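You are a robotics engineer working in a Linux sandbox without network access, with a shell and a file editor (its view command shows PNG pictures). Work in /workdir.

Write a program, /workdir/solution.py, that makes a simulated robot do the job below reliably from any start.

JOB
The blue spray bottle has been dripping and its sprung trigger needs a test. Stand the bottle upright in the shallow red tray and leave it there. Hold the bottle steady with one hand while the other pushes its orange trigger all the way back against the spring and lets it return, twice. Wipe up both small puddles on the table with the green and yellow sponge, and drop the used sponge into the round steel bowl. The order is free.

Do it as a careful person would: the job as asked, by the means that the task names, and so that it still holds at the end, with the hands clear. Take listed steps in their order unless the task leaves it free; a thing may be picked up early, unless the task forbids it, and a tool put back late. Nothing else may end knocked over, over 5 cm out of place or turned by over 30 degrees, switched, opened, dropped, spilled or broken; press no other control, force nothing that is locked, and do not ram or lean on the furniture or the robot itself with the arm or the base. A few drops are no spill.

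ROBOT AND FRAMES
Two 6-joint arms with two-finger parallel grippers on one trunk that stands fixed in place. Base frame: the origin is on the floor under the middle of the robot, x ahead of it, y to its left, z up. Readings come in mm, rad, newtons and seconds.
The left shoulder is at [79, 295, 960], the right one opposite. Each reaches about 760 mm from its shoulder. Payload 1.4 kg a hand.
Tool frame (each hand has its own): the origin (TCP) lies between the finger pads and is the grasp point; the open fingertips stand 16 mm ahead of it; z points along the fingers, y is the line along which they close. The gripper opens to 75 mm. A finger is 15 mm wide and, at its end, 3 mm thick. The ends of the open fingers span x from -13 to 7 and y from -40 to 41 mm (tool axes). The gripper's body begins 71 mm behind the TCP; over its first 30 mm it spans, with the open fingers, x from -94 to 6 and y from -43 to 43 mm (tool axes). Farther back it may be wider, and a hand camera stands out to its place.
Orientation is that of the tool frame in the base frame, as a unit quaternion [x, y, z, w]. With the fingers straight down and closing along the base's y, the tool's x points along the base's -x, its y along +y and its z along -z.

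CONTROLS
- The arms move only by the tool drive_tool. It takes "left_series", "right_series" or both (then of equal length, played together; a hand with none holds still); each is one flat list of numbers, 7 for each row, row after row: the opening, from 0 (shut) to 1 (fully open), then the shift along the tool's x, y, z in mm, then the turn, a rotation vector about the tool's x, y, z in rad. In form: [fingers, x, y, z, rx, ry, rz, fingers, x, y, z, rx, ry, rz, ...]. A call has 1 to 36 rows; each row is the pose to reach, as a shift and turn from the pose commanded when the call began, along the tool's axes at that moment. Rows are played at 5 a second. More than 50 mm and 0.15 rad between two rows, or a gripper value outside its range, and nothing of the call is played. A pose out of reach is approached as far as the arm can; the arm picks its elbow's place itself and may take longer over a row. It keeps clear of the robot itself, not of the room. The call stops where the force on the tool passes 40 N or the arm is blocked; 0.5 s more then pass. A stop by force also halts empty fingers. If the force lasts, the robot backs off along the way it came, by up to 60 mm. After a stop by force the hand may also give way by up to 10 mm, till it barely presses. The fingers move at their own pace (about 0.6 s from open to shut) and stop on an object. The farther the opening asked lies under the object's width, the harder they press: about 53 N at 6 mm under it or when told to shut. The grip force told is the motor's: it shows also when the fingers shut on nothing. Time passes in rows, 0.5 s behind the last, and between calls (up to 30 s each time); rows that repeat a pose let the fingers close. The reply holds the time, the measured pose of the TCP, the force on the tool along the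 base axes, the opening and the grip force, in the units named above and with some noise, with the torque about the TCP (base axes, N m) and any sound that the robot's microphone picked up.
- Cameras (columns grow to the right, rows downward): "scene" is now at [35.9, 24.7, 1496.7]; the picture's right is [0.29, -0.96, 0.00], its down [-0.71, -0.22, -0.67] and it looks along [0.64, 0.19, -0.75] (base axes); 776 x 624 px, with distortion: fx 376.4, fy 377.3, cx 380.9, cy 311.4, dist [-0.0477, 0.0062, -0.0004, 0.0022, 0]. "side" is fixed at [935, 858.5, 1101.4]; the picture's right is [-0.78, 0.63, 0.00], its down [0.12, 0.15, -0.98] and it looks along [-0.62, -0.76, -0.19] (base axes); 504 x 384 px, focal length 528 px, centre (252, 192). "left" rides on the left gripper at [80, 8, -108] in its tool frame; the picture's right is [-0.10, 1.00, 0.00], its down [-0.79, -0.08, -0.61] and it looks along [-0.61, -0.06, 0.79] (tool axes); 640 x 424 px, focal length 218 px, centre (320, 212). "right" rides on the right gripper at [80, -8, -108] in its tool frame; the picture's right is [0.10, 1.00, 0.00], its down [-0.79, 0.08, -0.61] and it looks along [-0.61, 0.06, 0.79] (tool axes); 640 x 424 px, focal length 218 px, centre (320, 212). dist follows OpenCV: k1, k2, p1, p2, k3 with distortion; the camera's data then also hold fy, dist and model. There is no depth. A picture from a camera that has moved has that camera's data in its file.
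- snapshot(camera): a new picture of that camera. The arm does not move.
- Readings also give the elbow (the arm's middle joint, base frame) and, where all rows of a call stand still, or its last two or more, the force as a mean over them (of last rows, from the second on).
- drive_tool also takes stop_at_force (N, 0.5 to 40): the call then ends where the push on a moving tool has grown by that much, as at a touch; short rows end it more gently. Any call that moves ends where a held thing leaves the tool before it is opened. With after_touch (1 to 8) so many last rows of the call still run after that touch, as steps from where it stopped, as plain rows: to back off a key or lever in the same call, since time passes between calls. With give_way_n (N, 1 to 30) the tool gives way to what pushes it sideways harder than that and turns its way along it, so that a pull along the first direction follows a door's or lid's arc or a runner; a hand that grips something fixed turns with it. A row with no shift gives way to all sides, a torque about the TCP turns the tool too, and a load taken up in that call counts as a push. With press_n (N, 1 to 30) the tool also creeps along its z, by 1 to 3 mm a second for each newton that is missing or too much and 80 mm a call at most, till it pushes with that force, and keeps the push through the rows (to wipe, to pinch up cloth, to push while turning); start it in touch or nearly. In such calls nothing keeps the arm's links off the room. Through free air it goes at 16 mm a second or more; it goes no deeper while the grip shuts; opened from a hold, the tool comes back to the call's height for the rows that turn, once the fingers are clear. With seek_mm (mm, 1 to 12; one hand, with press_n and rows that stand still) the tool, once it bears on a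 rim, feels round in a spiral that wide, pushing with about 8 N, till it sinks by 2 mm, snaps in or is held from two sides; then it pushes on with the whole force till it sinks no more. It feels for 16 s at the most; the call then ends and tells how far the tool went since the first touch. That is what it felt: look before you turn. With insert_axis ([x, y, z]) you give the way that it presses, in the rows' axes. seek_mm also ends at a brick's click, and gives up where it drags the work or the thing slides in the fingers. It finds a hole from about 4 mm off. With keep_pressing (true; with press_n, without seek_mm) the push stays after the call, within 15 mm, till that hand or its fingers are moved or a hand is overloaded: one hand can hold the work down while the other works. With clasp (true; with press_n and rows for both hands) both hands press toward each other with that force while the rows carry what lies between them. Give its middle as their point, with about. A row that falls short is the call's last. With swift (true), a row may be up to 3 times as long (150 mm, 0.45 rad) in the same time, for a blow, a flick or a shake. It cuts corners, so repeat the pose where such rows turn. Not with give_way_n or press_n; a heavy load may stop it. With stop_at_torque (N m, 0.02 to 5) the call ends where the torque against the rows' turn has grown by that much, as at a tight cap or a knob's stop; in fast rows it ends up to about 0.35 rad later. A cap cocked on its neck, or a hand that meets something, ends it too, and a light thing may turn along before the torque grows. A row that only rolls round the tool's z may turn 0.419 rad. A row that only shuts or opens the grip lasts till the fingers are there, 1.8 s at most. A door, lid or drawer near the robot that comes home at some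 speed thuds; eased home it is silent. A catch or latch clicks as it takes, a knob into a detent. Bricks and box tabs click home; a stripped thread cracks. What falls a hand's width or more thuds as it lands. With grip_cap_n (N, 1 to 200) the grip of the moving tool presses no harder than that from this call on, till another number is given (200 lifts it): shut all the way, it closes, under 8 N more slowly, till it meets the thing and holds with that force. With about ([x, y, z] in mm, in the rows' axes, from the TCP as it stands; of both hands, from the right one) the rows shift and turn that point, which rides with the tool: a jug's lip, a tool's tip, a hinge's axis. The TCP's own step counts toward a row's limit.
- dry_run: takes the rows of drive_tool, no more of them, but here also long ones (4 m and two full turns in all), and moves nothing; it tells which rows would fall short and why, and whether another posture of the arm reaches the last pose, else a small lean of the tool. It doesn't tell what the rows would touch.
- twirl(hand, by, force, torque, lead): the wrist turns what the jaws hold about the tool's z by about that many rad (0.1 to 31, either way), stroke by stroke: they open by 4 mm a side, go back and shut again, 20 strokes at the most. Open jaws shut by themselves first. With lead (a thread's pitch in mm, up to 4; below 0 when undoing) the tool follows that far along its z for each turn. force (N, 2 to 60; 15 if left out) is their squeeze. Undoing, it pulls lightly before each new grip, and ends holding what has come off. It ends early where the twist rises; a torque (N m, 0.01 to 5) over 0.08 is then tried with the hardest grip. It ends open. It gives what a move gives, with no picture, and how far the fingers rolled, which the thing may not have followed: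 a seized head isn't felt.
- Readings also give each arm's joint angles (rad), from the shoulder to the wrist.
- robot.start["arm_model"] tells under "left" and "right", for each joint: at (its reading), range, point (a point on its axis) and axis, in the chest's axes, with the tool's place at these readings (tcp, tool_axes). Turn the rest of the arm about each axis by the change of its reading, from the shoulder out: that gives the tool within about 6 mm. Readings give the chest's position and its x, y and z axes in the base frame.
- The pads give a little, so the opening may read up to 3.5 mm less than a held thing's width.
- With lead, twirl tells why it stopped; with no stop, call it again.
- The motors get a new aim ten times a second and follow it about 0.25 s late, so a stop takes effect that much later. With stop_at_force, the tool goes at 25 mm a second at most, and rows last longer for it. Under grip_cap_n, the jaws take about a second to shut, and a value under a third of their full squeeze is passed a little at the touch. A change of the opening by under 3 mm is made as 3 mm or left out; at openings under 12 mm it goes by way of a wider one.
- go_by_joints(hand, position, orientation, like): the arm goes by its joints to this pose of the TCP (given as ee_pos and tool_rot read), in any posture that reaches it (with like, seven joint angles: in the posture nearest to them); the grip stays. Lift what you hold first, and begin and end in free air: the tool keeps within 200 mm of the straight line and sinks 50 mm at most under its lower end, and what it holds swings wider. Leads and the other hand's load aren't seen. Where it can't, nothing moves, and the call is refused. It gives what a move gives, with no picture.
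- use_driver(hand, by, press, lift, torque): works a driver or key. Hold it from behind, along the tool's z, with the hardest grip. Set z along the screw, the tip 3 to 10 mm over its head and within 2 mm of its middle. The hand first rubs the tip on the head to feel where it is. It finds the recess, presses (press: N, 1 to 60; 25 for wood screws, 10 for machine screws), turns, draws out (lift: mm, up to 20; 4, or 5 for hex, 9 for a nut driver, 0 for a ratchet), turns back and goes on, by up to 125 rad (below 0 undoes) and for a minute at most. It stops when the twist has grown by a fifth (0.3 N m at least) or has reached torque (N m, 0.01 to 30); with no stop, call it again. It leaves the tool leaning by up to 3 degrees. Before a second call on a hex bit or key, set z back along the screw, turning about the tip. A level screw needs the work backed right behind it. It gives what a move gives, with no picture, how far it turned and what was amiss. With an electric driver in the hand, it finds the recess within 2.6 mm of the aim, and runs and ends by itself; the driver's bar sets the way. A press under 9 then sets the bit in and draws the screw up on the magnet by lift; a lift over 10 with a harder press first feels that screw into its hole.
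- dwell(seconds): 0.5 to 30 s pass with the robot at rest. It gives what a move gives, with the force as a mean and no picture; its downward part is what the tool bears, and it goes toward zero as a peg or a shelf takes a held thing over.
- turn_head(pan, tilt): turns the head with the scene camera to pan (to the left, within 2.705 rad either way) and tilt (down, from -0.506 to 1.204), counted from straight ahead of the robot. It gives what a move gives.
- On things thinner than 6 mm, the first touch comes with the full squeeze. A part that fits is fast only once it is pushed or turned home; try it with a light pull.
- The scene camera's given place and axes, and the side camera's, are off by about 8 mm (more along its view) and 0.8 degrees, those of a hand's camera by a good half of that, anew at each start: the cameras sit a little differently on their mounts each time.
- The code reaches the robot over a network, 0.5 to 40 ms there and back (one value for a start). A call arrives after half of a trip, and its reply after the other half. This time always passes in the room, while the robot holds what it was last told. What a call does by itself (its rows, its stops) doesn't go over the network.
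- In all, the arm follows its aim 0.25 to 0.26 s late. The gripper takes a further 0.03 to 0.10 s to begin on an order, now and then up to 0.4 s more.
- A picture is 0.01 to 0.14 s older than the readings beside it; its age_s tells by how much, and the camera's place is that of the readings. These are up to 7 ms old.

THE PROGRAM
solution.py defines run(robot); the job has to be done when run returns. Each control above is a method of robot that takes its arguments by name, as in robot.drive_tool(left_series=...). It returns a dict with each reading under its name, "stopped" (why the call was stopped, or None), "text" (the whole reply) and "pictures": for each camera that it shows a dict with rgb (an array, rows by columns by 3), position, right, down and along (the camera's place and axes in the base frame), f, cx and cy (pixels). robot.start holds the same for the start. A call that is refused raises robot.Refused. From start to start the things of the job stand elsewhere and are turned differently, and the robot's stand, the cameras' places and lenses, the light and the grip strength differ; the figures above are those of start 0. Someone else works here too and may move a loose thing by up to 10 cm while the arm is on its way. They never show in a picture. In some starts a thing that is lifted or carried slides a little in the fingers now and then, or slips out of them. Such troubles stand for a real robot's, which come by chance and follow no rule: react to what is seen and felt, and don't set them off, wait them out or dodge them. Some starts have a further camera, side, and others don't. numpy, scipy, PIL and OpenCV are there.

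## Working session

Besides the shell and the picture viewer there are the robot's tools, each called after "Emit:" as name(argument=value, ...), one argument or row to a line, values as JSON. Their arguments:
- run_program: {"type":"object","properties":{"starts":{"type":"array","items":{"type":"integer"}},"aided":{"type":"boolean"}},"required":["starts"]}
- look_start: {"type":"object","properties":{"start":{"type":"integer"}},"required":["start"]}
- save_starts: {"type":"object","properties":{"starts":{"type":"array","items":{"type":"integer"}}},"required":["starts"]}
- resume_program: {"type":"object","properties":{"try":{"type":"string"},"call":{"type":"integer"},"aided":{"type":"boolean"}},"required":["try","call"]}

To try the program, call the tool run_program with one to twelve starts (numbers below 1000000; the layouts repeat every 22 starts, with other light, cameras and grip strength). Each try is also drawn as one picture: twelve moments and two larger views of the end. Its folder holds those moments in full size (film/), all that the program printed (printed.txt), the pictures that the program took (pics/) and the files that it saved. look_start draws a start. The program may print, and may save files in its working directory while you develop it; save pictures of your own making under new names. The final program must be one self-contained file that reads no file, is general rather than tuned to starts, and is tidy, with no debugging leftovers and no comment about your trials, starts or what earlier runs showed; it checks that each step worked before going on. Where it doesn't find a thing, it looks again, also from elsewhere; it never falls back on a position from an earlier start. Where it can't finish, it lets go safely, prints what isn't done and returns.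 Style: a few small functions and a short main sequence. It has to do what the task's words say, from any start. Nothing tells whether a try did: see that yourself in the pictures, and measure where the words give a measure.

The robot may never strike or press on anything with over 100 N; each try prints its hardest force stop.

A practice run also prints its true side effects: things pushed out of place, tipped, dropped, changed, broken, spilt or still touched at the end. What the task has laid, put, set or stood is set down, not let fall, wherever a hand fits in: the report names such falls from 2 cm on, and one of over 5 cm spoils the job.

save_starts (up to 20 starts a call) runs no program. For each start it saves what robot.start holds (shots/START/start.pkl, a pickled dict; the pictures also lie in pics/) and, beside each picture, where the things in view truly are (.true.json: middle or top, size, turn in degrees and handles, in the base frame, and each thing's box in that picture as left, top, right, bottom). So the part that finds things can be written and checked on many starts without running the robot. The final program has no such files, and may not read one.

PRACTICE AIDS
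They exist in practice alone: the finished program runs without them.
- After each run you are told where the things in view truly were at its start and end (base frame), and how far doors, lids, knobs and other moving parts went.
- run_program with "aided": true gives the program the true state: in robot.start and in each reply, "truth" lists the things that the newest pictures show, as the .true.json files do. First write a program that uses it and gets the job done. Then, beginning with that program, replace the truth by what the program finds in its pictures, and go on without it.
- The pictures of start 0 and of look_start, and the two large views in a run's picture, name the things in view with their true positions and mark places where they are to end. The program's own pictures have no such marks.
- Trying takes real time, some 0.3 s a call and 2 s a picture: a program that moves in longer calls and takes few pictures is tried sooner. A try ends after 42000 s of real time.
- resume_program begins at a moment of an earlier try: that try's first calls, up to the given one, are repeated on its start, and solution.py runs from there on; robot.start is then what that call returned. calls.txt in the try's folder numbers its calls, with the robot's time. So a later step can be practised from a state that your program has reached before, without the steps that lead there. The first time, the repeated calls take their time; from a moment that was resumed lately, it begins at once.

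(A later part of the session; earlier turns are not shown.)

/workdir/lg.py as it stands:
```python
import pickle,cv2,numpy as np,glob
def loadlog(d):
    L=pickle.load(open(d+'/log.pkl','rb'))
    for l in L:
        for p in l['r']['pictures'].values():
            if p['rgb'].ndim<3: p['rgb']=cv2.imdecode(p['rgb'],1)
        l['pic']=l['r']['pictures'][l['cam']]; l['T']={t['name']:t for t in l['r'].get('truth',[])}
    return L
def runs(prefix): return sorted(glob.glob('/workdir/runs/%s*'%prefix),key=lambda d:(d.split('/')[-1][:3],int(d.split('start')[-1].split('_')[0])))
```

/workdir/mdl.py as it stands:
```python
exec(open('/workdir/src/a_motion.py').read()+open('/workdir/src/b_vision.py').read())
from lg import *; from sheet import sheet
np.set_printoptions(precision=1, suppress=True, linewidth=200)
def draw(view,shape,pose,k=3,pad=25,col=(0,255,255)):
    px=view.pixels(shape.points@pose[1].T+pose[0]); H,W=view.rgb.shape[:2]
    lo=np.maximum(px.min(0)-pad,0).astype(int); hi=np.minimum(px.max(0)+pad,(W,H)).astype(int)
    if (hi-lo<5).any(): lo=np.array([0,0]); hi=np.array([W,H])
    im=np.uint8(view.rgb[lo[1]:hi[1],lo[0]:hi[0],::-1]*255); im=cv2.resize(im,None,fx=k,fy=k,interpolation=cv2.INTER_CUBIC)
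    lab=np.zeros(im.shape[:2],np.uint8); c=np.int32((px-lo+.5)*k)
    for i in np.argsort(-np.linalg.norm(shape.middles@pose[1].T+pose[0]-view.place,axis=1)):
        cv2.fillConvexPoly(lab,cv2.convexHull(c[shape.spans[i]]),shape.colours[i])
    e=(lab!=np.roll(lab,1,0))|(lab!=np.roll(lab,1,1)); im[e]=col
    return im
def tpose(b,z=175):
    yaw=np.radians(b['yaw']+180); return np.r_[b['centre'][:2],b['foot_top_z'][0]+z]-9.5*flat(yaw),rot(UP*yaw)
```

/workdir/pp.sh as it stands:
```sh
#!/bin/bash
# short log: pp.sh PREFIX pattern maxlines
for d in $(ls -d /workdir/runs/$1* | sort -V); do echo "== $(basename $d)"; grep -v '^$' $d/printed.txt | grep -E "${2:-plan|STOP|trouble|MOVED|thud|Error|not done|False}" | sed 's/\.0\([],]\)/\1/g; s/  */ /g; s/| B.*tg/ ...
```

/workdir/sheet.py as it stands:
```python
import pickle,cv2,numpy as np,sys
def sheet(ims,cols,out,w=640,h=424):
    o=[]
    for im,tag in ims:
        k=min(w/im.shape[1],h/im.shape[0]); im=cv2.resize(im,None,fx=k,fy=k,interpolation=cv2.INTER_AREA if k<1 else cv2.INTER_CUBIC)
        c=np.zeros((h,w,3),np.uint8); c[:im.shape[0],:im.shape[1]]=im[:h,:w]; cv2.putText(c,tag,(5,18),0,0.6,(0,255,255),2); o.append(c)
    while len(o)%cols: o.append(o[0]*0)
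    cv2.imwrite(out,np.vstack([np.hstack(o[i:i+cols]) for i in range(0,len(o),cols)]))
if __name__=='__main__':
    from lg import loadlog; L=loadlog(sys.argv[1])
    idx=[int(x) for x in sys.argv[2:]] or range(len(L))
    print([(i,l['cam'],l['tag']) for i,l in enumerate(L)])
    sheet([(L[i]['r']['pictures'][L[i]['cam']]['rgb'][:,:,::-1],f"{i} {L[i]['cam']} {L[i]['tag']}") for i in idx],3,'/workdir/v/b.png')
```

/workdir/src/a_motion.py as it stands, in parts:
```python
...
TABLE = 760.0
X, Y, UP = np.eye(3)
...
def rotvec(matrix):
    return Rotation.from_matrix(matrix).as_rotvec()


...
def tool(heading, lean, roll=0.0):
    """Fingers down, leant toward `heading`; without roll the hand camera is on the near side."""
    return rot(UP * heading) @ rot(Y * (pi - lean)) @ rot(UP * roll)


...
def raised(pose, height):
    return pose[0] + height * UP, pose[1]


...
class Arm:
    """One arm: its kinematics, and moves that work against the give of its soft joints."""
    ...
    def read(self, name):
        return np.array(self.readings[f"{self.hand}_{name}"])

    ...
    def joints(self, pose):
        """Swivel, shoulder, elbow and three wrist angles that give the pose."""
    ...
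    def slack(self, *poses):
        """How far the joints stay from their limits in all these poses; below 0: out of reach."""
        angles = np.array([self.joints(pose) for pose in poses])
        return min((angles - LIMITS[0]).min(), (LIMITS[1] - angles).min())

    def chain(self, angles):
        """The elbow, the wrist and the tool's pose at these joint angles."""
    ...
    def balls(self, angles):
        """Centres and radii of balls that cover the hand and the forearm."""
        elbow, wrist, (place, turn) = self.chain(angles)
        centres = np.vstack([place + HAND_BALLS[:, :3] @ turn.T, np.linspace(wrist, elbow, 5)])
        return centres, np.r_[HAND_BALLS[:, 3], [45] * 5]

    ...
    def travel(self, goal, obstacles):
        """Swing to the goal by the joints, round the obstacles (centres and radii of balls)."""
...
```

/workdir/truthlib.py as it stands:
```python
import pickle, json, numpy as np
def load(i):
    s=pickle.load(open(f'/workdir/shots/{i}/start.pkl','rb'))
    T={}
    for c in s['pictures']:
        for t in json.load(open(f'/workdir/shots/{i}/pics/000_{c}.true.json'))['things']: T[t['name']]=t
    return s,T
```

View /workdir/start0/pics/000_side.png

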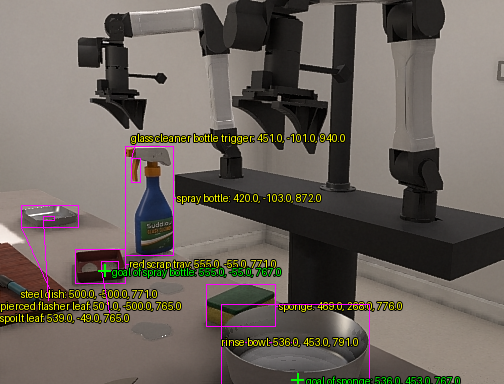

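```bash
cd /workdir && (cat src/a_motion.py src/b_vision.py; cat <<'EOF'
import pickle
def note(*a): pass
def run(robot):
    rd = dict(robot.start); arms = [Arm(robot, rd, h) for h in ('left','right')]
    arms[1].travel((np.array([150.,-520,1015]), tool(-1.2,0)), (np.zeros((1,3)), np.ones(1)))
    a = arms[0]; rng = np.random.default_rng(int(abs(rd['left_ee_pos'][0])*10)); out=[]
    q0 = a.joints(a.pose); p0, r0 = a.pose
    while len(out) < 700:
        goal = np.array([rng.uniform(150,450), rng.uniform(-300,450), rng.uniform(790,1000)]), tool(rng.uniform(-pi,pi), rng.choice([0.35,0.6,0.8,1.05,pi/2,pi/2,pi/2]))
        if a.slack(goal) < 0.05: continue
        q = a.joints(goal)
        c, r = a.balls(q)
        if (c[:,0]-r).min() > 200: continue
        hi = raised(goal, 150)
        if a.slack(hi) < 0.02: continue
        path = [a.chain(x)[2] for x in np.linspace(q0, a.joints(hi), 12)[1:]] + [raised(goal, h) for h in np.linspace(140, 0, 15)]
        rows = [np.r_[1, r0.T @ (p - p0), rotvec(r0.T @ r)] for p, r in path]
        try: t = robot.dry_run(left_series=np.ravel(rows).tolist())['text']
        except robot.Refused as e: t = 'REFUSED ' + str(e)
        out.append((path, t))
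    pickle.dump((out, a.base), open('probe.pkl','wb'))
    for o in out[:6]: print(o[1][:400])
EOF
) > solution.py; python3 -c "import solution"
```

```text
(no output)
```

Emit:
run_program(
  starts=[0],
)

```text
start 0: the program ran to its end; ended at 6 s after 701 calls; force stops 0; side effects: sponge was laid on the spill, not wiped over it; picture: runs/018_start0/film.png
truly, at the start (base frame, mm): spray bottle middle [420.0, -103.0, 872.0], turned -177.0 degrees; red scrap tray middle [555.0, -55.0, 771.0], turned -110.0 degrees; glass cleaner bottle trigger middle [451.0, -101.0, 940.0], turned to -0.0 degrees (shut 0.0, open 20.0); sponge middle [469.0, 268.0, 776.0]; rinse bowl middle [536.0, 453.0, 791.0], turned 124.0 degrees; steel dish middle [500.0, -500.0, 771.0], turned -90.0 degrees; pierced flasher leaf middle [501.0, -500.0, 765.0], turned -88.0 degrees; spoilt leaf middle [539.0, -49.0, 765.0], turned -102.0 degrees
truly, at the end (base frame, mm): spray bottle middle [420.0, -103.0, 872.0], turned -177.0 degrees; red scrap tray middle [555.0, -55.0, 771.0], turned -110.0 degrees; glass cleaner bottle trigger middle [451.0, -101.0, 940.0], turned to -0.0 degrees (shut 0.0, open 20.0); sponge middle [469.0, 268.0, 776.0]; rinse bowl middle [536.0, 453.0, 791.0], turned 124.0 degrees; steel dish middle [500.0, -500.0, 771.0], turned -90.0 degrees; pierced flasher leaf middle [501.0, -500.0, 765.0], turned -88.0 degrees; spoilt leaf middle [539.0, -49.0, 765.0], turned -102.0 degrees
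truly, parts that move: glass cleaner bottle trigger turns from 0 (shut) to 20 (open) degrees: -0 at the start, -0 to -0 on the way, -0 at the end
every row is in reach
left hand would fall short: row 26 (row 26: the arm would meet the robot's body; short by 4.0 mm and 0.0 rad; no clear posture reaches the last pose from here; it does with the tool turned by [-0.192, 0.105, -0.14] rad about the base axes)
every row is in reach
every row is in reach
every row is in reach
every row is in reach
```

```bash
cd /workdir && cat > t30.py <<'EOF'
import pickle,re,collections,numpy as np
exec(open('src/a_motion.py').read())
out,base=pickle.load(open('runs/018_start0/probe.pkl','rb'))
a=Arm.__new__(Arm); a.base=base
print(base)
why=collections.Counter(); S=[]
for path,t in out:
    m=re.search(r'short: row ([\d, ]+)\(row \d+: ([^;]*);',t)
    if not m:
        why[t[:50]]+=1
        if 'every' in t: S+= [(p,0) for p in path[11:]]
        continue
    why[m.group(2)]+=1
    rows=[int(x) for x in m.group(1).replace(',',' ').split()]
    f=rows[0]-1
    S+=[(p,0) for p in path[11:f]]
    if 'body' in m.group(2): S.append((path[f],1))
print(why)
pickle.dump(S,open('body.pkl','wb'))
np.set_printoptions(precision=0,suppress=True,linewidth=200)
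bad=[p for p,b in S if b]
print(len(bad))
for p in bad[:70]:
    q=a.joints(p); e,w,_=a.chain(q); c,r=a.balls(q)
    print(p[0], 'lean',round(np.degrees(np.arccos(-p[1][2,2]))), 'wrist',w,'handroot',c[6],'cam',c[5],'body',c[4])
EOF
python3 t30.py
```

```text
[ 60.1 300.  960. ]
Counter({'every row is in reach': 608, "the arm would meet the robot's body": 85, 'the arm would meet the other arm': 7})
85
[240. 324. 982.] lean 46 wrist [ 113.  292. 1186.] handroot [ 160.  285. 1129.] cam [ 120.  265. 1000.] body [ 207.  308. 1080.]
[283. -99. 838.] lean 46 wrist [ 187.  -71. 1054.] handroot [195. -96. 985.] cam [150. -94. 856.] body [247. -98. 936.]
[ 181. -205.  949.] lean 90 wrist [ 44. -43. 993.] handroot [  40. -117.  993.] cam [  89. -148.  869.] body [ 100. -155.  994.]
[211. 166. 824.] lean 34 wrist [ 234.  219. 1060.] handroot [235. 219. 986.] cam [263. 282. 868.] body [218. 182. 928.]
[ 153. -195.  857.] lean 90 wrist [224.  -3. 901.] handroot [260. -68. 901.] cam [ 222. -112.  777.] body [ 214. -122.  902.]
[ 186. -285.  960.] lean 90 wrist [  81.  -79. 1004.] handroot [  85. -153. 1004.] cam [ 120. -199.  880.] body [ 128. -209. 1005.]
[ 189. -228.  866.] lean 34 wrist [ 146. -145. 1091.] handroot [ 154. -183. 1028.] cam [ 111. -128.  910.] body [ 179. -215.  970.]
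[306. -64. 859.] lean 60 wrist [ 174.   49. 1023.] handroot [198.  -6. 980.] cam [188.  -0. 843.] body [253. -35. 945.]
[ 260. -141.  957.] lean 90 wrist [  95.  -14. 1001.] handroot [ 103.  -88. 1001.] cam [ 158. -106.  877.] body [ 170. -111. 1002.]
[293.  16. 875.] lean 60 wrist [ 155.  122. 1039.] handroot [184.  69. 996.] cam [173.  74. 859.] body [239.  42. 961.]
[ 194. -232.  950.] lean 90 wrist [ 73. -42. 994.] handroot [  76. -116.  994.] cam [ 117. -156.  870.] body [ 126. -165.  995.]
[281. -24. 845.] lean 46 wrist [ 196.  -48. 1066.] handroot [197. -52. 992.] cam [155. -66. 863.] body [246. -35. 944.]
[ 244. -121.  957.] lean 90 wrist [  83.   12. 1001.] handroot [  89.  -62. 1001.] cam [144. -82. 877.] body [ 156.  -87. 1002.]
[157. -29. 873.] lean 20 wrist [ 155.    7. 1115.] handroot [ 162.  -14. 1044.] cam [188.  79. 947.] body [155. -38. 978.]
[ 212. -197.  836.] lean 34 wrist [ 203. -103. 1061.] handroot [ 217. -140.  998.] cam [222. -71. 880.] body [ 213. -181.  940.]
[ 150. -165. 1147.] lean 90 wrist [  13.  -17. 1191.] handroot [   2.  -90. 1191.] cam [  54. -116. 1067.] body [  65. -122. 1192.]
[214. 428. 981.] lean 46 wrist [ 104.  339. 1179.] handroot [ 144.  374. 1128.] cam [109. 346. 998.] body [ 185.  405. 1079.]
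[ 321. -200.  854.] lean 90 wrist [159. -44. 898.] handroot [ 179. -115.  898.] cam [ 229. -145.  774.] body [ 240. -151.  899.]
[ 281. -163.  823.] lean 46 wrist [ 198.  -57. 1024.] handroot [ 216. -103.  970.] cam [183. -73. 840.] body [ 254. -138.  921.]
[ 390. -122.  834.] lean 90 wrist [198. -64. 878.] handroot [ 224. -133.  878.] cam [ 282. -129.  754.] body [ 295. -128.  879.]
[ 279. -230.  955.] lean 90 wrist [ 107. -130.  999.] handroot [ 115. -204.  999.] cam [ 172. -213.  875.] body [ 185. -215. 1000.]
[247. 339. 893.] lean 20 wrist [ 209.  327. 1133.] handroot [ 233.  331. 1064.] cam [148. 285. 967.] body [255. 343. 997.]
[ 291. -103.  938.] lean 90 wrist [118.  21. 982.] handroot [133. -51. 982.] cam [188. -69. 858.] body [200. -73. 983.]
[ 212. -111.  874.] lean 60 wrist [ 132.   55. 1032.] handroot [150.  -6. 995.] cam [144.   4. 858.] body [182. -60. 960.]
[192.  85. 837.] lean 34 wrist [ 136.   69. 1073.] handroot [137.  68. 999.] cam [ 70.  48. 881.] body [176.  80. 941.]
[ 349. -215.  852.] lean 90 wrist [ 167. -162.  896.] handroot [ 184. -234.  896.] cam [ 241. -227.  772.] body [ 254. -226.  897.]
[239.  -9. 838.] lean 46 wrist [ 151.   95. 1040.] handroot [172.  49. 985.] cam [138.  78. 856.] body [211.  15. 937.]
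[173. 172. 962.] lean 46 wrist [  99.  277. 1166.] handroot [ 139.  254. 1109.] cam [122. 295. 980.] body [ 159.  206. 1060.]
[187. -52. 873.] lean 34 wrist [ 232.  -15. 1109.] handroot [ 234.  -19. 1035.] cam [292.  20. 917.] body [200. -42. 977.]
[177.  77. 872.] lean 34 wrist [ 223.  110. 1107.] handroot [ 222.  112. 1034.] cam [277. 155. 916.] body [190.  87. 975.]
[158.  25. 866.] lean 34 wrist [ 133.  120. 1090.] handroot [ 149.   82. 1028.] cam [138. 150. 910.] body [155.  41. 970.]
[ 192. -157.  871.] lean 46 wrist [ 253.  -86. 1090.] handroot [ 260. -101. 1018.] cam [295. -72. 889.] body [ 220. -134.  969.]
[167.  -0. 868.] lean 34 wrist [ 109.   50. 1099.] handroot [ 115.   23. 1030.] cam [ 51.  52. 912.] body [152.   7. 972.]
[ 152. -116.  865.] lean 60 wrist [ 252.  -45. 1059.] handroot [255. -51. 986.] cam [265. -45. 849.] body [203. -84. 951.]
[207.  93. 857.] lean 34 wrist [ 224.  153. 1091.] handroot [ 233.  144. 1019.] cam [265. 206. 901.] body [215. 108. 960.]
[204. -39. 866.] lean 46 wrist [ 181.   92. 1069.] handroot [ 206.   49. 1013.] cam [207.  94. 884.] body [205.  -2. 964.]
[ 308. -281.  848.] lean 90 wrist [190. -74. 892.] handroot [ 214. -144.  892.] cam [ 247. -192.  768.] body [ 254. -203.  893.]
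[154. -55. 864.] lean 46 wrist [ 161.   72. 1069.] handroot [ 179.   30. 1011.] cam [192.  73. 882.] body [165. -19. 962.]
[176.  47. 869.] lean 46 wrist [ 181.  157. 1082.] handroot [ 204.  131. 1017.] cam [218. 173. 887.] body [187.  82. 968.]
[ 153. -131.  877.] lean 60 wrist [ 103.   48. 1035.] handroot [113. -15. 998.] cam [110.  -5. 862.] body [133. -74. 964.]
[ 226. -129.  948.] lean 90 wrist [ 61. -31. 992.] handroot [  62. -105.  992.] cam [ 119. -113.  868.] body [ 132. -115.  993.]
[194. -46. 882.] lean 60 wrist [  87.   81. 1051.] handroot [  94.   25. 1003.] cam [ 85.  31. 867.] body [145. -11. 969.]
[ 175. -270.  953.] lean 90 wrist [ 69. -66. 997.] handroot [  71. -140.  997.] cam [ 108. -185.  873.] body [ 116. -195.  998.]
[161. 156. 926.] lean 20 wrist [ 136.  189. 1167.] handroot [ 150.  168. 1097.] cam [  87.  241. 1000.] body [ 167.  149. 1031.]
[ 208. -144.  846.] lean 20 wrist [ 196. -105. 1087.] handroot [ 204. -129. 1017.] cam [181. -35. 920.] body [ 211. -154.  951.]
[ 339. -129.  856.] lean 90 wrist [157. -13. 900.] handroot [179. -84. 900.] cam [ 235. -100.  776.] body [ 248. -103.  901.]
[ 233. -193.  951.] lean 90 wrist [ 84. -35. 995.] handroot [  90. -109.  995.] cam [ 140. -138.  871.] body [ 151. -145.  996.]
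[ 215. -232.  950.] lean 90 wrist [ 61. -93. 994.] handroot [  62. -167.  994.] cam [ 115. -190.  870.] body [ 127. -195.  995.]
[178.  19. 881.] lean 60 wrist [  57.   41. 1075.] handroot [  57.   31. 1002.] cam [ 45.  32. 866.] body [119.  25. 968.]
[ 209. -208.  954.] lean 90 wrist [ 68. -45. 998.] handroot [  69. -119.  998.] cam [ 118. -150.  874.] body [ 129. -157.  999.]
[165. 142. 870.] lean 20 wrist [ 148.  176. 1111.] handroot [ 161.  157. 1041.] cam [142. 252. 944.] body [167. 133. 975.]
[302. -28. 841.] lean 46 wrist [ 230.  -81. 1062.] handroot [227. -73. 988.] cam [188. -96. 859.] body [271. -47. 940.]
[162. 150. 872.] lean 20 wrist [ 175.  159. 1117.] handroot [ 175.  160. 1043.] cam [251. 219. 946.] body [155. 145. 976.]
[ 170.  184. 1009.] lean 60 wrist [  64.  299. 1183.] handroot [ 116.  293. 1130.] cam [110. 303. 994.] body [ 143.  238. 1096.]
[225. 299. 937.] lean 20 wrist [ 185.  296. 1177.] handroot [ 210.  295. 1108.] cam [ 115.  275. 1011.] body [ 234.  301. 1041.]
[215. 101. 840.] lean 46 wrist [ 132.   72. 1061.] handroot [132.  73. 987.] cam [ 89.  59. 858.] body [181.  89. 938.]
[200.  23. 867.] lean 34 wrist [ 170.  114. 1092.] handroot [ 190.   80. 1029.] cam [178. 149. 911.] body [197.  40. 971.]
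[193. -93. 866.] lean 46 wrist [ 215.   18. 1077.] handroot [ 233.  -15. 1013.] cam [253.  25. 884.] body [209. -61. 964.]
[ 188. -167.  868.] lean 34 wrist [ 191.  -77. 1094.] handroot [ 203. -112. 1030.] cam [222. -45. 912.] body [ 192. -151.  972.]
[194. 138. 865.] lean 46 wrist [ 231.  218. 1086.] handroot [ 231.  218. 1012.] cam [250. 258. 883.] body [209. 171. 964.]
[240. 293. 994.] lean 46 wrist [ 103.  290. 1195.] handroot [ 152.  279. 1141.] cam [ 108.  272. 1012.] body [ 203.  287. 1092.]
[ 150.  194. 1000.] lean 46 wrist [  64.  297. 1202.] handroot [ 106.  270. 1147.] cam [  84.  309. 1018.] body [ 132.  226. 1098.]
[176. 432. 992.] lean 60 wrist [ 109.  307. 1175.] handroot [ 149.  313. 1113.] cam [146. 302. 976.] body [ 162.  374. 1078.]
[197. 388. 992.] lean 60 wrist [  67.  328. 1174.] handroot [  77.  368. 1113.] cam [ 65. 366. 977.] body [ 138.  379. 1078.]
[185.  50. 853.] lean 20 wrist [ 163.   74. 1096.] handroot [ 171.   56. 1024.] cam [ 83.  96. 927.] body [194.  46. 958.]
[224. -74. 812.] lean 34 wrist [ 174. -106. 1047.] handroot [172. -98. 974.] cam [ 108. -127.  856.] body [209. -81. 916.]
[238. -95. 957.] lean 90 wrist [  71.    4. 1001.] handroot [  74.  -70. 1001.] cam [131. -79. 877.] body [ 144.  -81. 1002.]
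[ 198. -245. 1011.] lean 90 wrist [  38. -145. 1055.] handroot [  34. -219. 1055.] cam [  91. -228.  931.] body [ 104. -230. 1056.]
[ 151. -114.  876.] lean 60 wrist [  36.  -51. 1065.] handroot [ 34. -78. 997.] cam [ 23. -75. 860.] body [ 93. -96. 962.]
[164. -90. 864.] lean 34 wrist [ 174.   -6. 1092.] handroot [ 186.  -37. 1025.] cam [212.  28. 908.] body [170. -74. 967.]
```

```bash
cd /workdir && cat > t31.py <<'EOF'
import pickle,numpy as np
exec(open('src/a_motion.py').read())
S=pickle.load(open('body.pkl','rb'))
a=Arm.__new__(Arm); a.base=np.array([60.,300,960])
B=[a.balls(a.joints(p)) for p,_ in S]; y=np.array([b for _,b in S])
C=np.array([b[0] for b in B]); R=B[0][1]
E=np.array([a.chain(a.joints(p))[0] for p,_ in S])
def plate(xf,zt): return (np.hypot(np.maximum(C[...,0]-xf,0),np.maximum(C[...,2]-zt,0))-R).min(1)
def pole(x): return (np.hypot(C[...,0]-x,C[...,1])-R).min(1)
def own():
    pts=np.linspace(np.broadcast_to(a.base,E.shape),E,8).transpose(1,0,2)
    return (np.linalg.norm(C[:,:7,None]-pts[:,None],axis=3)-R[:7,None]).min((1,2))
o=own()
np.set_printoptions(precision=0,suppress=True,linewidth=200)
for xf in (140,150,160,170,180):
  for zt in (830,840,850,860):
    g=plate(xf,zt); m=(o>45)&(pole(0)>35)
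    print(xf,zt,'bad',np.percentile(g[m&(y==1)],[0,25,50,75,90,100]),'good',np.percentile(g[m&(y==0)],[0,0.2,1,2]))
g=plate(160,850)
for i in np.nonzero((y==1)&(g>10))[0]: print(S[i][0][0],round(g[i]),'pole',round(pole(0)[i]),'own',round(o[i]))
print(np.sort(o[y==0])[:10],np.sort(pole(0)[y==0])[:10])
from scipy.spatial.transform import Rotation
p=np.array([265.5,-196.5,908.2]),Rotation.from_quat([0.376,0.695,0.116,0.602]).as_matrix()
a.base=np.array([79.-19,300,960]);print(a.joints(p)*57.3);print(np.c_[a.balls(a.joints(p))])
EOF
python3 t31.py
```

```text
140 830 bad [ -6.  15.  24.  27.  34. 138.] good [-8. 12. 29. 36.]
140 840 bad [-16.   8.  16.  21.  26. 128.] good [-18.   2.  22.  29.]
140 850 bad [-26.  -1.   8.  17.  20. 118.] good [-28.  -8.  13.  22.]
140 860 bad [-32. -11.  -0.  14.  18. 108.] good [-32. -18.   4.  15.]
150 830 bad [ -6.  10.  20.  24.  29. 138.] good [-8. 11. 24. 32.]
150 840 bad [-16.   4.  12.  15.  20. 128.] good [-18.   2.  18.  25.]
150 850 bad [-26.  -4.   4.   7.  12. 118.] good [-28.  -8.  10.  18.]
150 860 bad [-32. -12.  -5.   4.   8. 108.] good [-32. -18.   2.  10.]
160 830 bad [ -6.   5.  18.  23.  27. 138.] good [-8.  7. 19. 28.]
160 840 bad [-16.  -1.   8.  13.  17. 128.] good [-18.  -0.  13.  21.]
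160 850 bad [-26.  -6.   0.   3.   7. 118.] good [-28.  -9.   6.  14.]
160 860 bad [-32. -15.  -8.  -4.  -0. 108.] good [-32. -18.  -1.   6.]
170 830 bad [-15.   1.  16.  23.  27. 138.] good [-8.  2. 14. 23.]
170 840 bad [-19.  -7.   6.  13.  17. 128.] good [-18.  -4.   7.  16.]
170 850 bad [-26. -12.  -3.   3.   7. 118.] good [-28. -11.   2.  10.]
170 860 bad [-32. -19. -11.  -7.  -3. 108.] good [-32. -19.  -5.   3.]
180 830 bad [-21.  -0.  16.  23.  27. 138.] good [-17.  -5.  10.  18.]
180 840 bad [-29. -10.   6.  13.  17. 128.] good [-21.  -8.   3.  12.]
180 850 bad [-29. -12.  -4.   3.   7. 118.] good [-29. -14.  -4.   5.]
180 860 bad [-32. -22. -12.  -7.  -3. 108.] good [-32. -21.  -9.  -2.]
[240. 324. 982.] 118 pole 259 own 48
[ 150. -165. 1147.] 185 pole -24 own 278
[214. 428. 981.] 116 pole 149 own 45
[247. 339. 893.] 70 pole 240 own 57
[173. 172. 962.] 98 pole 187 own 34
[161. 156. 926.] 59 pole 159 own 44
[ 170.  184. 1009.] 112 pole 197 own 29
[225. 299. 937.] 91 pole 257 own 47
[240. 293. 994.] 130 pole 260 own 44
[ 150.  194. 1000.] 136 pole 188 own 31
[176. 432. 992.] 94 pole 244 own 56
[197. 388. 992.] 95 pole 52 own 37
[ 198. -245. 1011.] 49 pole 6 own 274
[35. 37. 39. 40. 42. 42. 44. 45. 46. 47.] [-5. -5. -5. -4. -4. -4. -4.  1.  1.  1.]
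[-84.  43.  91. -12. -62.  10.]
[[ 286. -174.  932.   12.]
 [ 256. -226.  886.   12.]
 [ 254. -172.  956.   22.]
 [ 222. -230.  905.   22.]
 [ 177. -199.  966.   55.]
 [ 166. -112.  875.   32.]
 [ 112. -177.  982.   48.]
 [ 105. -115. 1022.   45.]
 [  99.  -61. 1055.   45.]
 [  93.   -8. 1087.   45.]
 [  88.   46. 1119.   45.]
 [  82.  100. 1152.   45.]]
```

```bash
cd /workdir && ./pp.sh 016_start19 . 45; ./pp.sh 016_start13 "plan|trouble|down|aim|MOVED|bottle|foot" 50
```

```text
== 016_start19
c7 p4 t6 wet [array([568.1, -51.8, 760 ]), array([672.1, 81.8, 760 ])] bowl [544 338 760]
c9 p5 t10 reach left [-19.4 6.8 1.8] [-0.1 4 -0.4] 0.7 
c14 p6 t14 reach left [ 2.4 -1.1 -2.3] [ 0.4 -0.2 0.1] 0.56 
c24 p6 t23 reached [ 1.3 -0.7 3.1] 
c54 p7 t63 bowl [544 338 760] None (np.float64(0.44750564174803026), np.float64(0.35051962809431153))
c58 p8 t67 left [array([558.4, -54.8, 760 ]), array([671.7, 81.6, 760 ])]
 STOP 85 stopped in row 15 (left hand): the arm was blocked; the commanded pose is now the measured one
 SOUND 85 ['heard: thud']
trouble: stopped in row 15 (left hand): the arm was blocked; the commanded pose is now the measured one
c105 p8 t120 down [98.5 90.5 83.4 76.8 70.5 62.6 54.4 45.6 36.8 29.5 21.2 13.7 4.9 0.4 -1.7 -4.5 -6.3 -7.4] [ 1.2 -0.2 -7.4]
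trouble: the bowl was not found
c173 p51 t165 bottle [ 480.6 -421.3 930 ] -119 tray [ 564.4 -188.4 760 ] 30
c173 p51 t165 plan right hold 8 twist 2 to [ 564.4 -188.4 934 ] -150 tray then 0.52 101
c175 p52 t169 reach right [-6.9 15.7 2 ] [ 1.6 0.6 -1 ] 0.76
c178 p53 t172 reach right [-0.7 0.8 -0.6] [ 0.7 -0.8 -0.4] 0.81
c187 p53 t179 reached [-0.2 0.1 0.1]
c193 p53 t184 lifted
c196 p54 t188 aim 0.47 [ 580.7 -177.6 970.9] [0 0 0] [ 0.6 2.5 -150.8]
c196 p54 t188 foot [16.2 16.4] [-16.4 -9.9 -42.1] [-1.9 -0 1.2]
c200 p55 t191 aim 0.48 [ 561.3 -190.6 970.3] [0 0 0] [ 0.3 0.2 -150.3]
c200 p55 t191 foot [-2.7 -1.6] [ 3.1 2.2 -41.3] [-0.2 0.1 0.7]
c208 p55 t198 down [41.3 36.8 35.4 24.1 17.2 9.9 3.1 1.1 0.9] [ 5 -0.1 0.9]
c210 p56 t203 reach left [ 2.4 0.5 -13.1] [-0.1 -0.5 -3.1] 0.61
c214 p57 t206 reach left [0.6 5.8 0.8] [-0.1 -0.5 1.4] 0.74
c219 p58 t211 reach left [-1.8 -1.2 -0.3] [-0.6 0 0.7] 0.68
c222 p58 t214 reached [ 0.1 0.5 -0.1]
 SOUND 223 ['heard: click']
c223 p58 t216 pinch 43.6 32.8 True
c228 p59 t221 reach left [ 4.1 -0.2 -12.5] [-0.7 -1.6 -4.2] 0.63
c231 p60 t224 reach left [-0.2 4 0.7] [ 0.1 -0.3 1.3] 0.74
c235 p61 t227 reach left [ 0.5 1.5 -0 ] [ 0.1 0.1 -0 ] 0.69
c238 p61 t230 reached [ 0 -0.2 -0.9]
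 SOUND 239 ['heard: click']
c239 p61 t232 pinch 42.8 34.0 True
c248 p62 t247 bottle [ 587.9 -188.7 930 ] -147 tray [ 564.4 -188.4 760 ] 30
trouble: the bowl was not found
not done: wiping the puddles and putting the sponge in the bowl
calls 320 real 820
== 016_start13
 MOVED c41 t63 sponge [426 378 789] [429 377 780] tilt None yaw None hand at 21
c46 p10 t68 bottle [ 450.3 -364.5 930 ] -61 tray [ 494.9 -173.9 760 ] 123 
c46 p10 t68 plan right hold 4 twist 0 to [430 114 930] 100 spot None 1.01 317 
 MOVED c66 t93 red scrap tray [ 497 -189 771] [ 525 -154 771] tilt 0 yaw -76.0 hand at 341
c74 p12 t100 down [39.5 33.6 24.7 17.4 12 11.1 10.7] [-1.7 1.7 10.7] 
 MOVED c75 t102 spray bottle [418 117 879] [397 77 874] tilt 7 yaw 102.0 hand at 153
 MOVED c76 t102 spray bottle [397 77 874] [391 92 875] tilt 8 yaw 102.0 hand at 154
 MOVED c77 t104 spray bottle [391 92 875] [416 99 875] tilt 7 yaw 101.0 hand at 179
 MOVED c78 t108 spray bottle [416 99 875] [407 88 873] tilt 1 yaw 102.0 hand at 416
c79 p13 t108 bottle [403.3 107.4 930 ] -79 tray [ 522.3 -138.8 760 ] 104 
c79 p13 t108 plan left hold 4 twist 0 to [ 522.3 -138.8 934 ] -76 tray first 0.16 173 
trouble: the hand did not get to its place
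c186 p18 t197 down [ 0 -0.5 -0.9] [ 0.1 -1.3 -0.9] 
c192 p19 t207 bottle [403.3 107.8 930 ] -79 tray [ 522.3 -138.8 760 ] 104 
c192 p19 t207 plan left hold 4 twist 0 to [ 522.3 -138.8 934 ] -76 tray first 0.16 173 
trouble: the hand did not get to its place
c298 p24 t295 down [-0.2 -0.5 -1 ] [ 1.7 -1.2 -1 ] 
c304 p25 t306 bottle [404.5 106.1 930 ] -78 tray [ 522.3 -138.8 760 ] 104 
c304 p25 t306 plan left hold 4 twist 0 to [ 522.3 -138.8 934 ] -76 tray first 0.19 173 
trouble: the hand did not get to its place
c409 p30 t392 down [-0.2 -0.6 -1 ] [ 1.9 -0.5 -1 ] 
c415 p31 t404 bottle [404 105.8 930 ] -78 tray [ 522.3 -138.8 760 ] 104 
c415 p31 t404 plan left hold 4 twist 0 to [ 522.3 -138.8 934 ] -76 tray first 0.2 173 
trouble: the hand did not get to its place
c538 p36 t504 down [ 0 -0.2 -1 ] [ 0.6 -1.7 -1 ] 
c544 p37 t515 bottle [404.9 103.9 930 ] -78 tray [ 522.3 -138.8 760 ] 104 
c544 p37 t515 plan left hold 4 twist 0 to [ 522.3 -138.8 934 ] -76 tray first 0.2 173 
trouble: the hand did not get to its place
c657 p42 t607 down [-0.1 -0.5 -0.8] [ 1.3 -1.7 -0.8] 
c663 p43 t618 bottle [406.2 102.3 930 ] -78 tray [ 522.3 -138.8 760 ] 104 
c663 p43 t618 plan left hold 4 twist 0 to [ 522.3 -138.8 934 ] -76 tray first 0.21 155 
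trouble: the hand did not get to its place
c771 p48 t707 down [-0.3 -0.7 -0.9] [ 1.4 -1.8 -0.9] 
c777 p49 t718 bottle [406.9 100.6 930 ] -78 tray [ 522.3 -138.8 760 ] 104 
c777 p49 t718 plan left hold 4 twist 0 to [ 522.3 -138.8 934 ] -76 tray first 0.22 173 
trouble: the hand did not get to its place
c891 p54 t811 down [ 0.1 -0.3 -0.8] [ 1.4 -1.6 -0.8] 
c897 p55 t822 bottle [408.3 99.1 930 ] -78 tray [ 522.3 -138.8 760 ] 104 
c897 p55 t822 plan left hold 4 twist 0 to [ 522.3 -138.8 934 ] -76 tray first 0.21 155 
trouble: the hand did not get to its place
c1010 p60 t915 down [ 0 -0.3 -0.7] [ 1.9 -1.1 -0.7] 
c1016 p61 t926 bottle [409.4 97.4 930 ] -78 tray [ 522.3 -138.8 760 ] 104 
c1016 p61 t926 plan left hold 4 twist 0 to [ 522.3 -138.8 934 ] -76 tray first 0.23 173 
trouble: the hand did not get to its place
c1133 p66 t1021 down [ 0 -0.3 -0.7] [ 0.4 -1.3 -0.7] 
c1139 p67 t1032 bottle [409.8 96 930 ] -78 tray [ 522.3 -138.8 760 ] 104 
c1139 p67 t1032 plan left hold 4 twist 0 to [ 522.3 -138.8 934 ] -76 tray first 0.23 155 
trouble: the hand did not get to its place
c1251 p72 t1123 down [ 0.2 -0.3 -0.4] [ 0.6 -1.5 -0.4] 
c1257 p73 t1134 bottle [410.5 95.2 930 ] -78 tray [ 522.3 -138.8 760 ] 104 
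```

```bash
cd /workdir && cat data.py; cat t14.py; python3 - <<'EOF'
import json,glob,numpy as np
for s in range(22):
    T={}
    for f in glob.glob(f'shots/{s}/pics/*.true.json')+glob.glob(f'shots/{s}/*.true.json'):
        d=json.load(open(f)); d=d if isinstance(d,list) else d.get('things',d)
        for t in d: T[t['name']]=t
    print(s,' '.join(f"{k[:6]}:{int(v['centre'][0])},{int(v['centre'][1])}" + (f"@{v.get('yaw',0):.0f}" if k[:3] in('spr','spo','red') else '') for k,v in sorted(T.items()) if k in('spray bottle','sponge','rinse bowl','red scrap tray','steel dish')))
EOF
```

```text
"""all scene pictures: (tag, picture, truth, layout, parked)"""
import glob,os,pickle
from lg import *
from truthlib import load
def scenes():
    if os.path.exists('scenes.pkl'): return pickle.load(open('scenes.pkl','rb'))
    out=[]; seen=set()
    for d in runs('0'):
        n=int(d.split('start')[-1].split('_')[0])
        if int(d.split('/')[-1][:3])<9 or not os.path.exists(d+'/log.pkl') or n in seen: continue
        L=loadlog(d); l=next((l for l in L if l['cam']=='scene'),None)
        if l and l['T']: out.append((f'p{n}',l['pic'],l['T'],n%22,True)); seen.add(n)
    for d in sorted(os.listdir('shots'),key=int):
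        s,T=load(int(d)); out.append((f's{d}',s['pictures']['scene'],T,int(d)%22,False))
    pickle.dump(out,open('scenes.pkl','wb')); return out
from mdl import *
exec(open('src/c_job.py').read())
from truthlib import load
import time
def note(*a): print('  ',*a)
class Rb: start=load(0)[0]
rig=Rig(Rb)
for i in range(22):
    s,T=load(i); b=tpose(T['spray bottle'],170); t=T['red scrap tray']; tray=standing(t['centre'],np.radians(t['yaw']))
    v=View(loadlog(runs('009')[i])[0]['pic']) if i<11 else v
    if i==11: free_spots=lambda v,b:[b[0][:2],np.array([430,100.]),np.array([480,120.]),np.array([400,170.])]
    rig.bottle=b; tested=False; t0=time.time(); print(i,b[0],round(np.degrees(heading(b))),tray[0],t['yaw'])
    for k in range(4):
        arm,hold,start,end,to_tray,when=next_carry(rig,v,tray,tested); tested|=when is not None; rig.bottle=end
        if tested and to_tray: break
print(time.time()-t0)
0 red sc:555,-55@-110 rinse :536,453 sponge:469,268@0 spray :420,-103@-177 steel :500,-500
1 red sc:473,-83@156 rinse :435,344 sponge:405,180@0 spray :453,-205@-164 steel :450,-550
2 red sc:507,-100@-159 rinse :442,424 sponge:356,116@0 spray :516,-228@164 steel :450,-550
3 red sc:445,-55@-23 rinse :446,446 sponge:358,232@0 spray :443,-241@-76 steel :450,-500
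4 red sc:423,-53@62 rinse :438,485 sponge:400,237@0 spray :364,-263@76
5 red sc:435,-86@141 rinse :501,357 sponge:422,163@0 spray :444,-352@-90
6 red sc:373,-153@162 rinse :410,340 sponge:388,119@0 spray :368,-321@87
7 red sc:496,-139@99 rinse :479,317 sponge:455,145@0 spray :452,-404@90 steel :500,-600
8 red sc:410,-84@-11 rinse :454,399 sponge:389,169@0 spray :440,-346@66
9 red sc:385,-79@15 rinse :446,374 sponge:393,215@0 spray :501,-222@71 steel :450,-550
10 red sc:417,-115@-149 rinse :408,343 sponge:393,173@0 spray :462,-340@1 steel :450,-550
11 red sc:391,-81@85 rinse :459,372 sponge:445,199@0 spray :434,-348@-13
12 red sc:529,-93@76 rinse :469,407 sponge:373,183@0 spray :470,-283@97 steel :450,-550
13 red sc:497,-189@-58 rinse :427,381 sponge:373,118@0 spray :452,-385@-31
14 red sc:572,-72@-94 rinse :460,445 sponge:420,203@0 spray :469,-279@2 steel :500,-550
15 red sc:438,-123@48 rinse :489,387 sponge:428,154@0 spray :403,-262@37 steel :450,-550
16 red sc:415,-42@-105 rinse :466,429 sponge:415,197@0 spray :473,-350@24 steel :450,-500
17 red sc:463,-90@-139 rinse :461,433 sponge:420,218@0 spray :537,-362@28 steel :500,-550
18 red sc:460,-197@108 rinse :435,378 sponge:317,162@0 spray :407,-364@-103 steel :400,-550
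19 red sc:547,-185@-149 rinse :521,329 sponge:473,81@0 spray :464,-419@60 steel :550,-650
20 red sc:488,-134@-160 rinse :423,363 sponge:444,143@0 spray :513,-359@0 steel :450,-600
21 red sc:506,-119@14 rinse :477,359 sponge:375,177@0 spray :482,-333@-86 steel :450,-550
```

```bash
cd /workdir && cat > t32.py <<'EOF'
import numpy as np
exec(open('src/a_motion.py').read())
a=Arm.__new__(Arm); a.base=np.array([60.,300,960])
for lean in (0.2,0.35,0.45,0.55,0.65,0.75,0.85):
    row=[]
    for h in (10,25,60,115):
        ok=[r for r in range(200,800,2) if a.slack((a.base*(X+Y)+r*X+(TABLE+h)*UP,tool(0,lean)))>0.0]
        ok2=[r for r in range(200,800,2) if a.slack((a.base*(X+Y)+r*X+(TABLE+h)*UP,tool(0,lean)))>0.2]
        row.append((h,min(ok),max(ok),max(ok2)))
    print(lean,row)
EOF
python3 t32.py; grep -A12 -m1 '"joints"\|range' start0/*.json 2>/dev/null | head; python3 - <<'EOF'
import pickle
s=pickle.load(open('/workdir/shots/19/start.pkl','rb'))
print(s['arm_model']['left']['range'], s['chest position'])
EOF
python3 sheet.py runs/016_start19 0 4 7 8 2>&1 | tail -1; ls runs/016_start19 runs/016_start19/film
```

```text
0.2 [(10, 200, 536, 530), (25, 200, 534, 528), (60, 200, 528, 522), (115, 200, 514, 508)]
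0.35 [(10, 214, 572, 568), (25, 208, 572, 566), (60, 200, 566, 560), (115, 200, 552, 546)]
0.45 [(10, 240, 598, 592), (25, 234, 596, 590), (60, 216, 590, 584), (115, 200, 576, 572)]
0.55 [(10, 266, 620, 616), (25, 260, 620, 614), (60, 244, 614, 610), (115, 200, 602, 596)]
0.65 [(10, 290, 644, 638), (25, 286, 642, 638), (60, 272, 638, 634), (115, 222, 628, 622)]
0.75 [(10, 312, 666, 660), (25, 310, 664, 660), (60, 300, 662, 656), (115, 258, 652, 646)]
0.85 [(10, 332, 686, 680), (25, 332, 686, 680), (60, 324, 684, 678), (115, 292, 674, 670)]
[[-2.58309, 3.01942], [-1.53589, 2.05949], [0.0, 0.0], [0.03491, 3.05433], [-1.53589, 1.53589], [0.03491, 3.10669], [-2.05949, 2.05949]] [0.0, 0.0, 959.9]
[(0, 'scene', ' c2'), (1, 'left', ' c5'), (2, 'right', ' c6'), (3, 'scene', ' c7'), (4, 'left', 'wet c9'), (5, 'left', 'reach c14'), (6, 'scene', 'reached c54'), (7, 'scene', 'bowl c58'), (8, 'scene', 'down c110'), (9, 'scene', 'down c112'), (10, 'scene', 'down c114'), (11, 'scene', 'down c116'), (12, 'left', 'down c117'), (13, 'right', 'down c118'), (14, 'scene', 'down c119'), (15, 'scene', 'down c121'), (16, 'scene', 'down c123'), (17, 'scene', 'down c125'), (18, 'left', 'down c126'), (19, 'right', 'down c127'), (20, 'scene', 'down c128'), (21, 'scene', 'down c130'), (22, 'scene', 'down c132'), (23, 'scene', 'down c134'), (24, 'left', 'down c135'), (25, 'right', 'down c136'), (26, 'scene', 'down c137'), (27, 'scene', 'down c139'), (28, 'scene', 'down c141'), (29, 'scene', 'down c143'), (30, 'left', 'down c144'), (31, 'right', 'down c145'), (32, 'scene', 'down c146'), (33, 'scene', 'down c148'), (34, 'scene', 'down c150'), (35, 'scene', 'down c152'), (36, 'left', 'down c153'), (37, 'right', 'down c154'), (38, 'scene', 'down c155'), (39, 'scene', 'down c157'), (40, 'scene', 'down c159'),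 (41, 'scene', 'down c161'), (42, 'left', 'down c162'), (43, 'right', 'down c163'), (44, 'scene', 'down c164'), (45, 'scene', 'down c166'), (46, 'scene', 'down c168'), (47, 'scene', 'down c170'), (48, 'left', 'down c171'), (49, 'right', 'down c172'), (50, 'scene', 'down c173'), (51, 'right', 'plan c175'), (52, 'right', 'reach c178'), (53, 'scene', 'lifted c196'), (54, 'scene', '  foot c200'), (55, 'left', 'down c210'), (56, 'left', 'reach c214'), (57, 'left', 'reach c219'), (58, 'left', 'pinch c228'), (59, 'left', 'reach c231'), (60, 'left', 'reach c235'), (61, 'scene', 'pinch c248'), (62, 'scene', 'bottle c249'), (63, 'scene', 'bottle c251'), (64, 'scene', 'bottle c253'), (65, 'scene', 'bottle c255'), (66, 'left', 'bottle c256'), (67, 'right', 'bottle c257'), (68, 'scene', 'bottle c258'), (69, 'scene', 'bottle c260'), (70, 'scene', 'bottle c262'), (71, 'scene', 'bottle c264'), (72, 'left', 'bottle c265'), (73, 'right', 'bottle c266'), (74, 'scene', 'bottle c267'), (75, 'scene', 'bottle c269'), (76, 'scene', 'bottle c271'), (77, 'scene', 'bottle c273'), (78, 'left', 'bottle c274'), (79, 'right', 'bottle c275'), (80, 'scene', 'bottle c276'), (81, 'scene', 'bottle c278'), (82, 'scene', 'bottle c280'), (83, 'scene', 'bottle c282'), (84, 'left', 'bottle c283'), (85, 'right', 'bottle c284'), (86, 'scene', 'bottle c285'), (87, 'scene', 'bottle c287'), (88, 'scene', 'bottle c289'), (89, 'scene', 'bottle c291'), (90, 'left', 'bottle c292'), (91, 'right', 'bottle c293'), (92, 'scene', 'bottle c294'), (93, 'scene', 'bottle c296'), (94, 'scene', 'bottle c298'), (95, 'scene', 'bottle c300'), (96, 'left', 'bottle c301'), (97, 'right', 'bottle c302'), (98, 'scene', 'bottle c303'), (99, 'scene', 'bottle c305'), (100, 'scene', 'bottle c307'), (101, 'scene', 'bottle c309'), (102, 'left',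 'bottle c310'), (103, 'right', 'bottle c311'), (104, 'scene', 'bottle c312'), (105, 'scene', 'bottle c314'), (106, 'scene', 'bottle c316'), (107, 'scene', 'bottle c318'), (108, 'left', 'bottle c319'), (109, 'right', 'bottle c320')]
runs/016_start19:
calls.txt
film
film.png
log.pkl
pics
printed.txt
solution.py

runs/016_start19/film:
00_0s.png
01_81s.png
02_139s.png
03_162s.png
04_203s.png
05_253s.png
06_264s.png
07_270s.png
08_275s.png
09_281s.png
10_286s.png
11_292s.png
```

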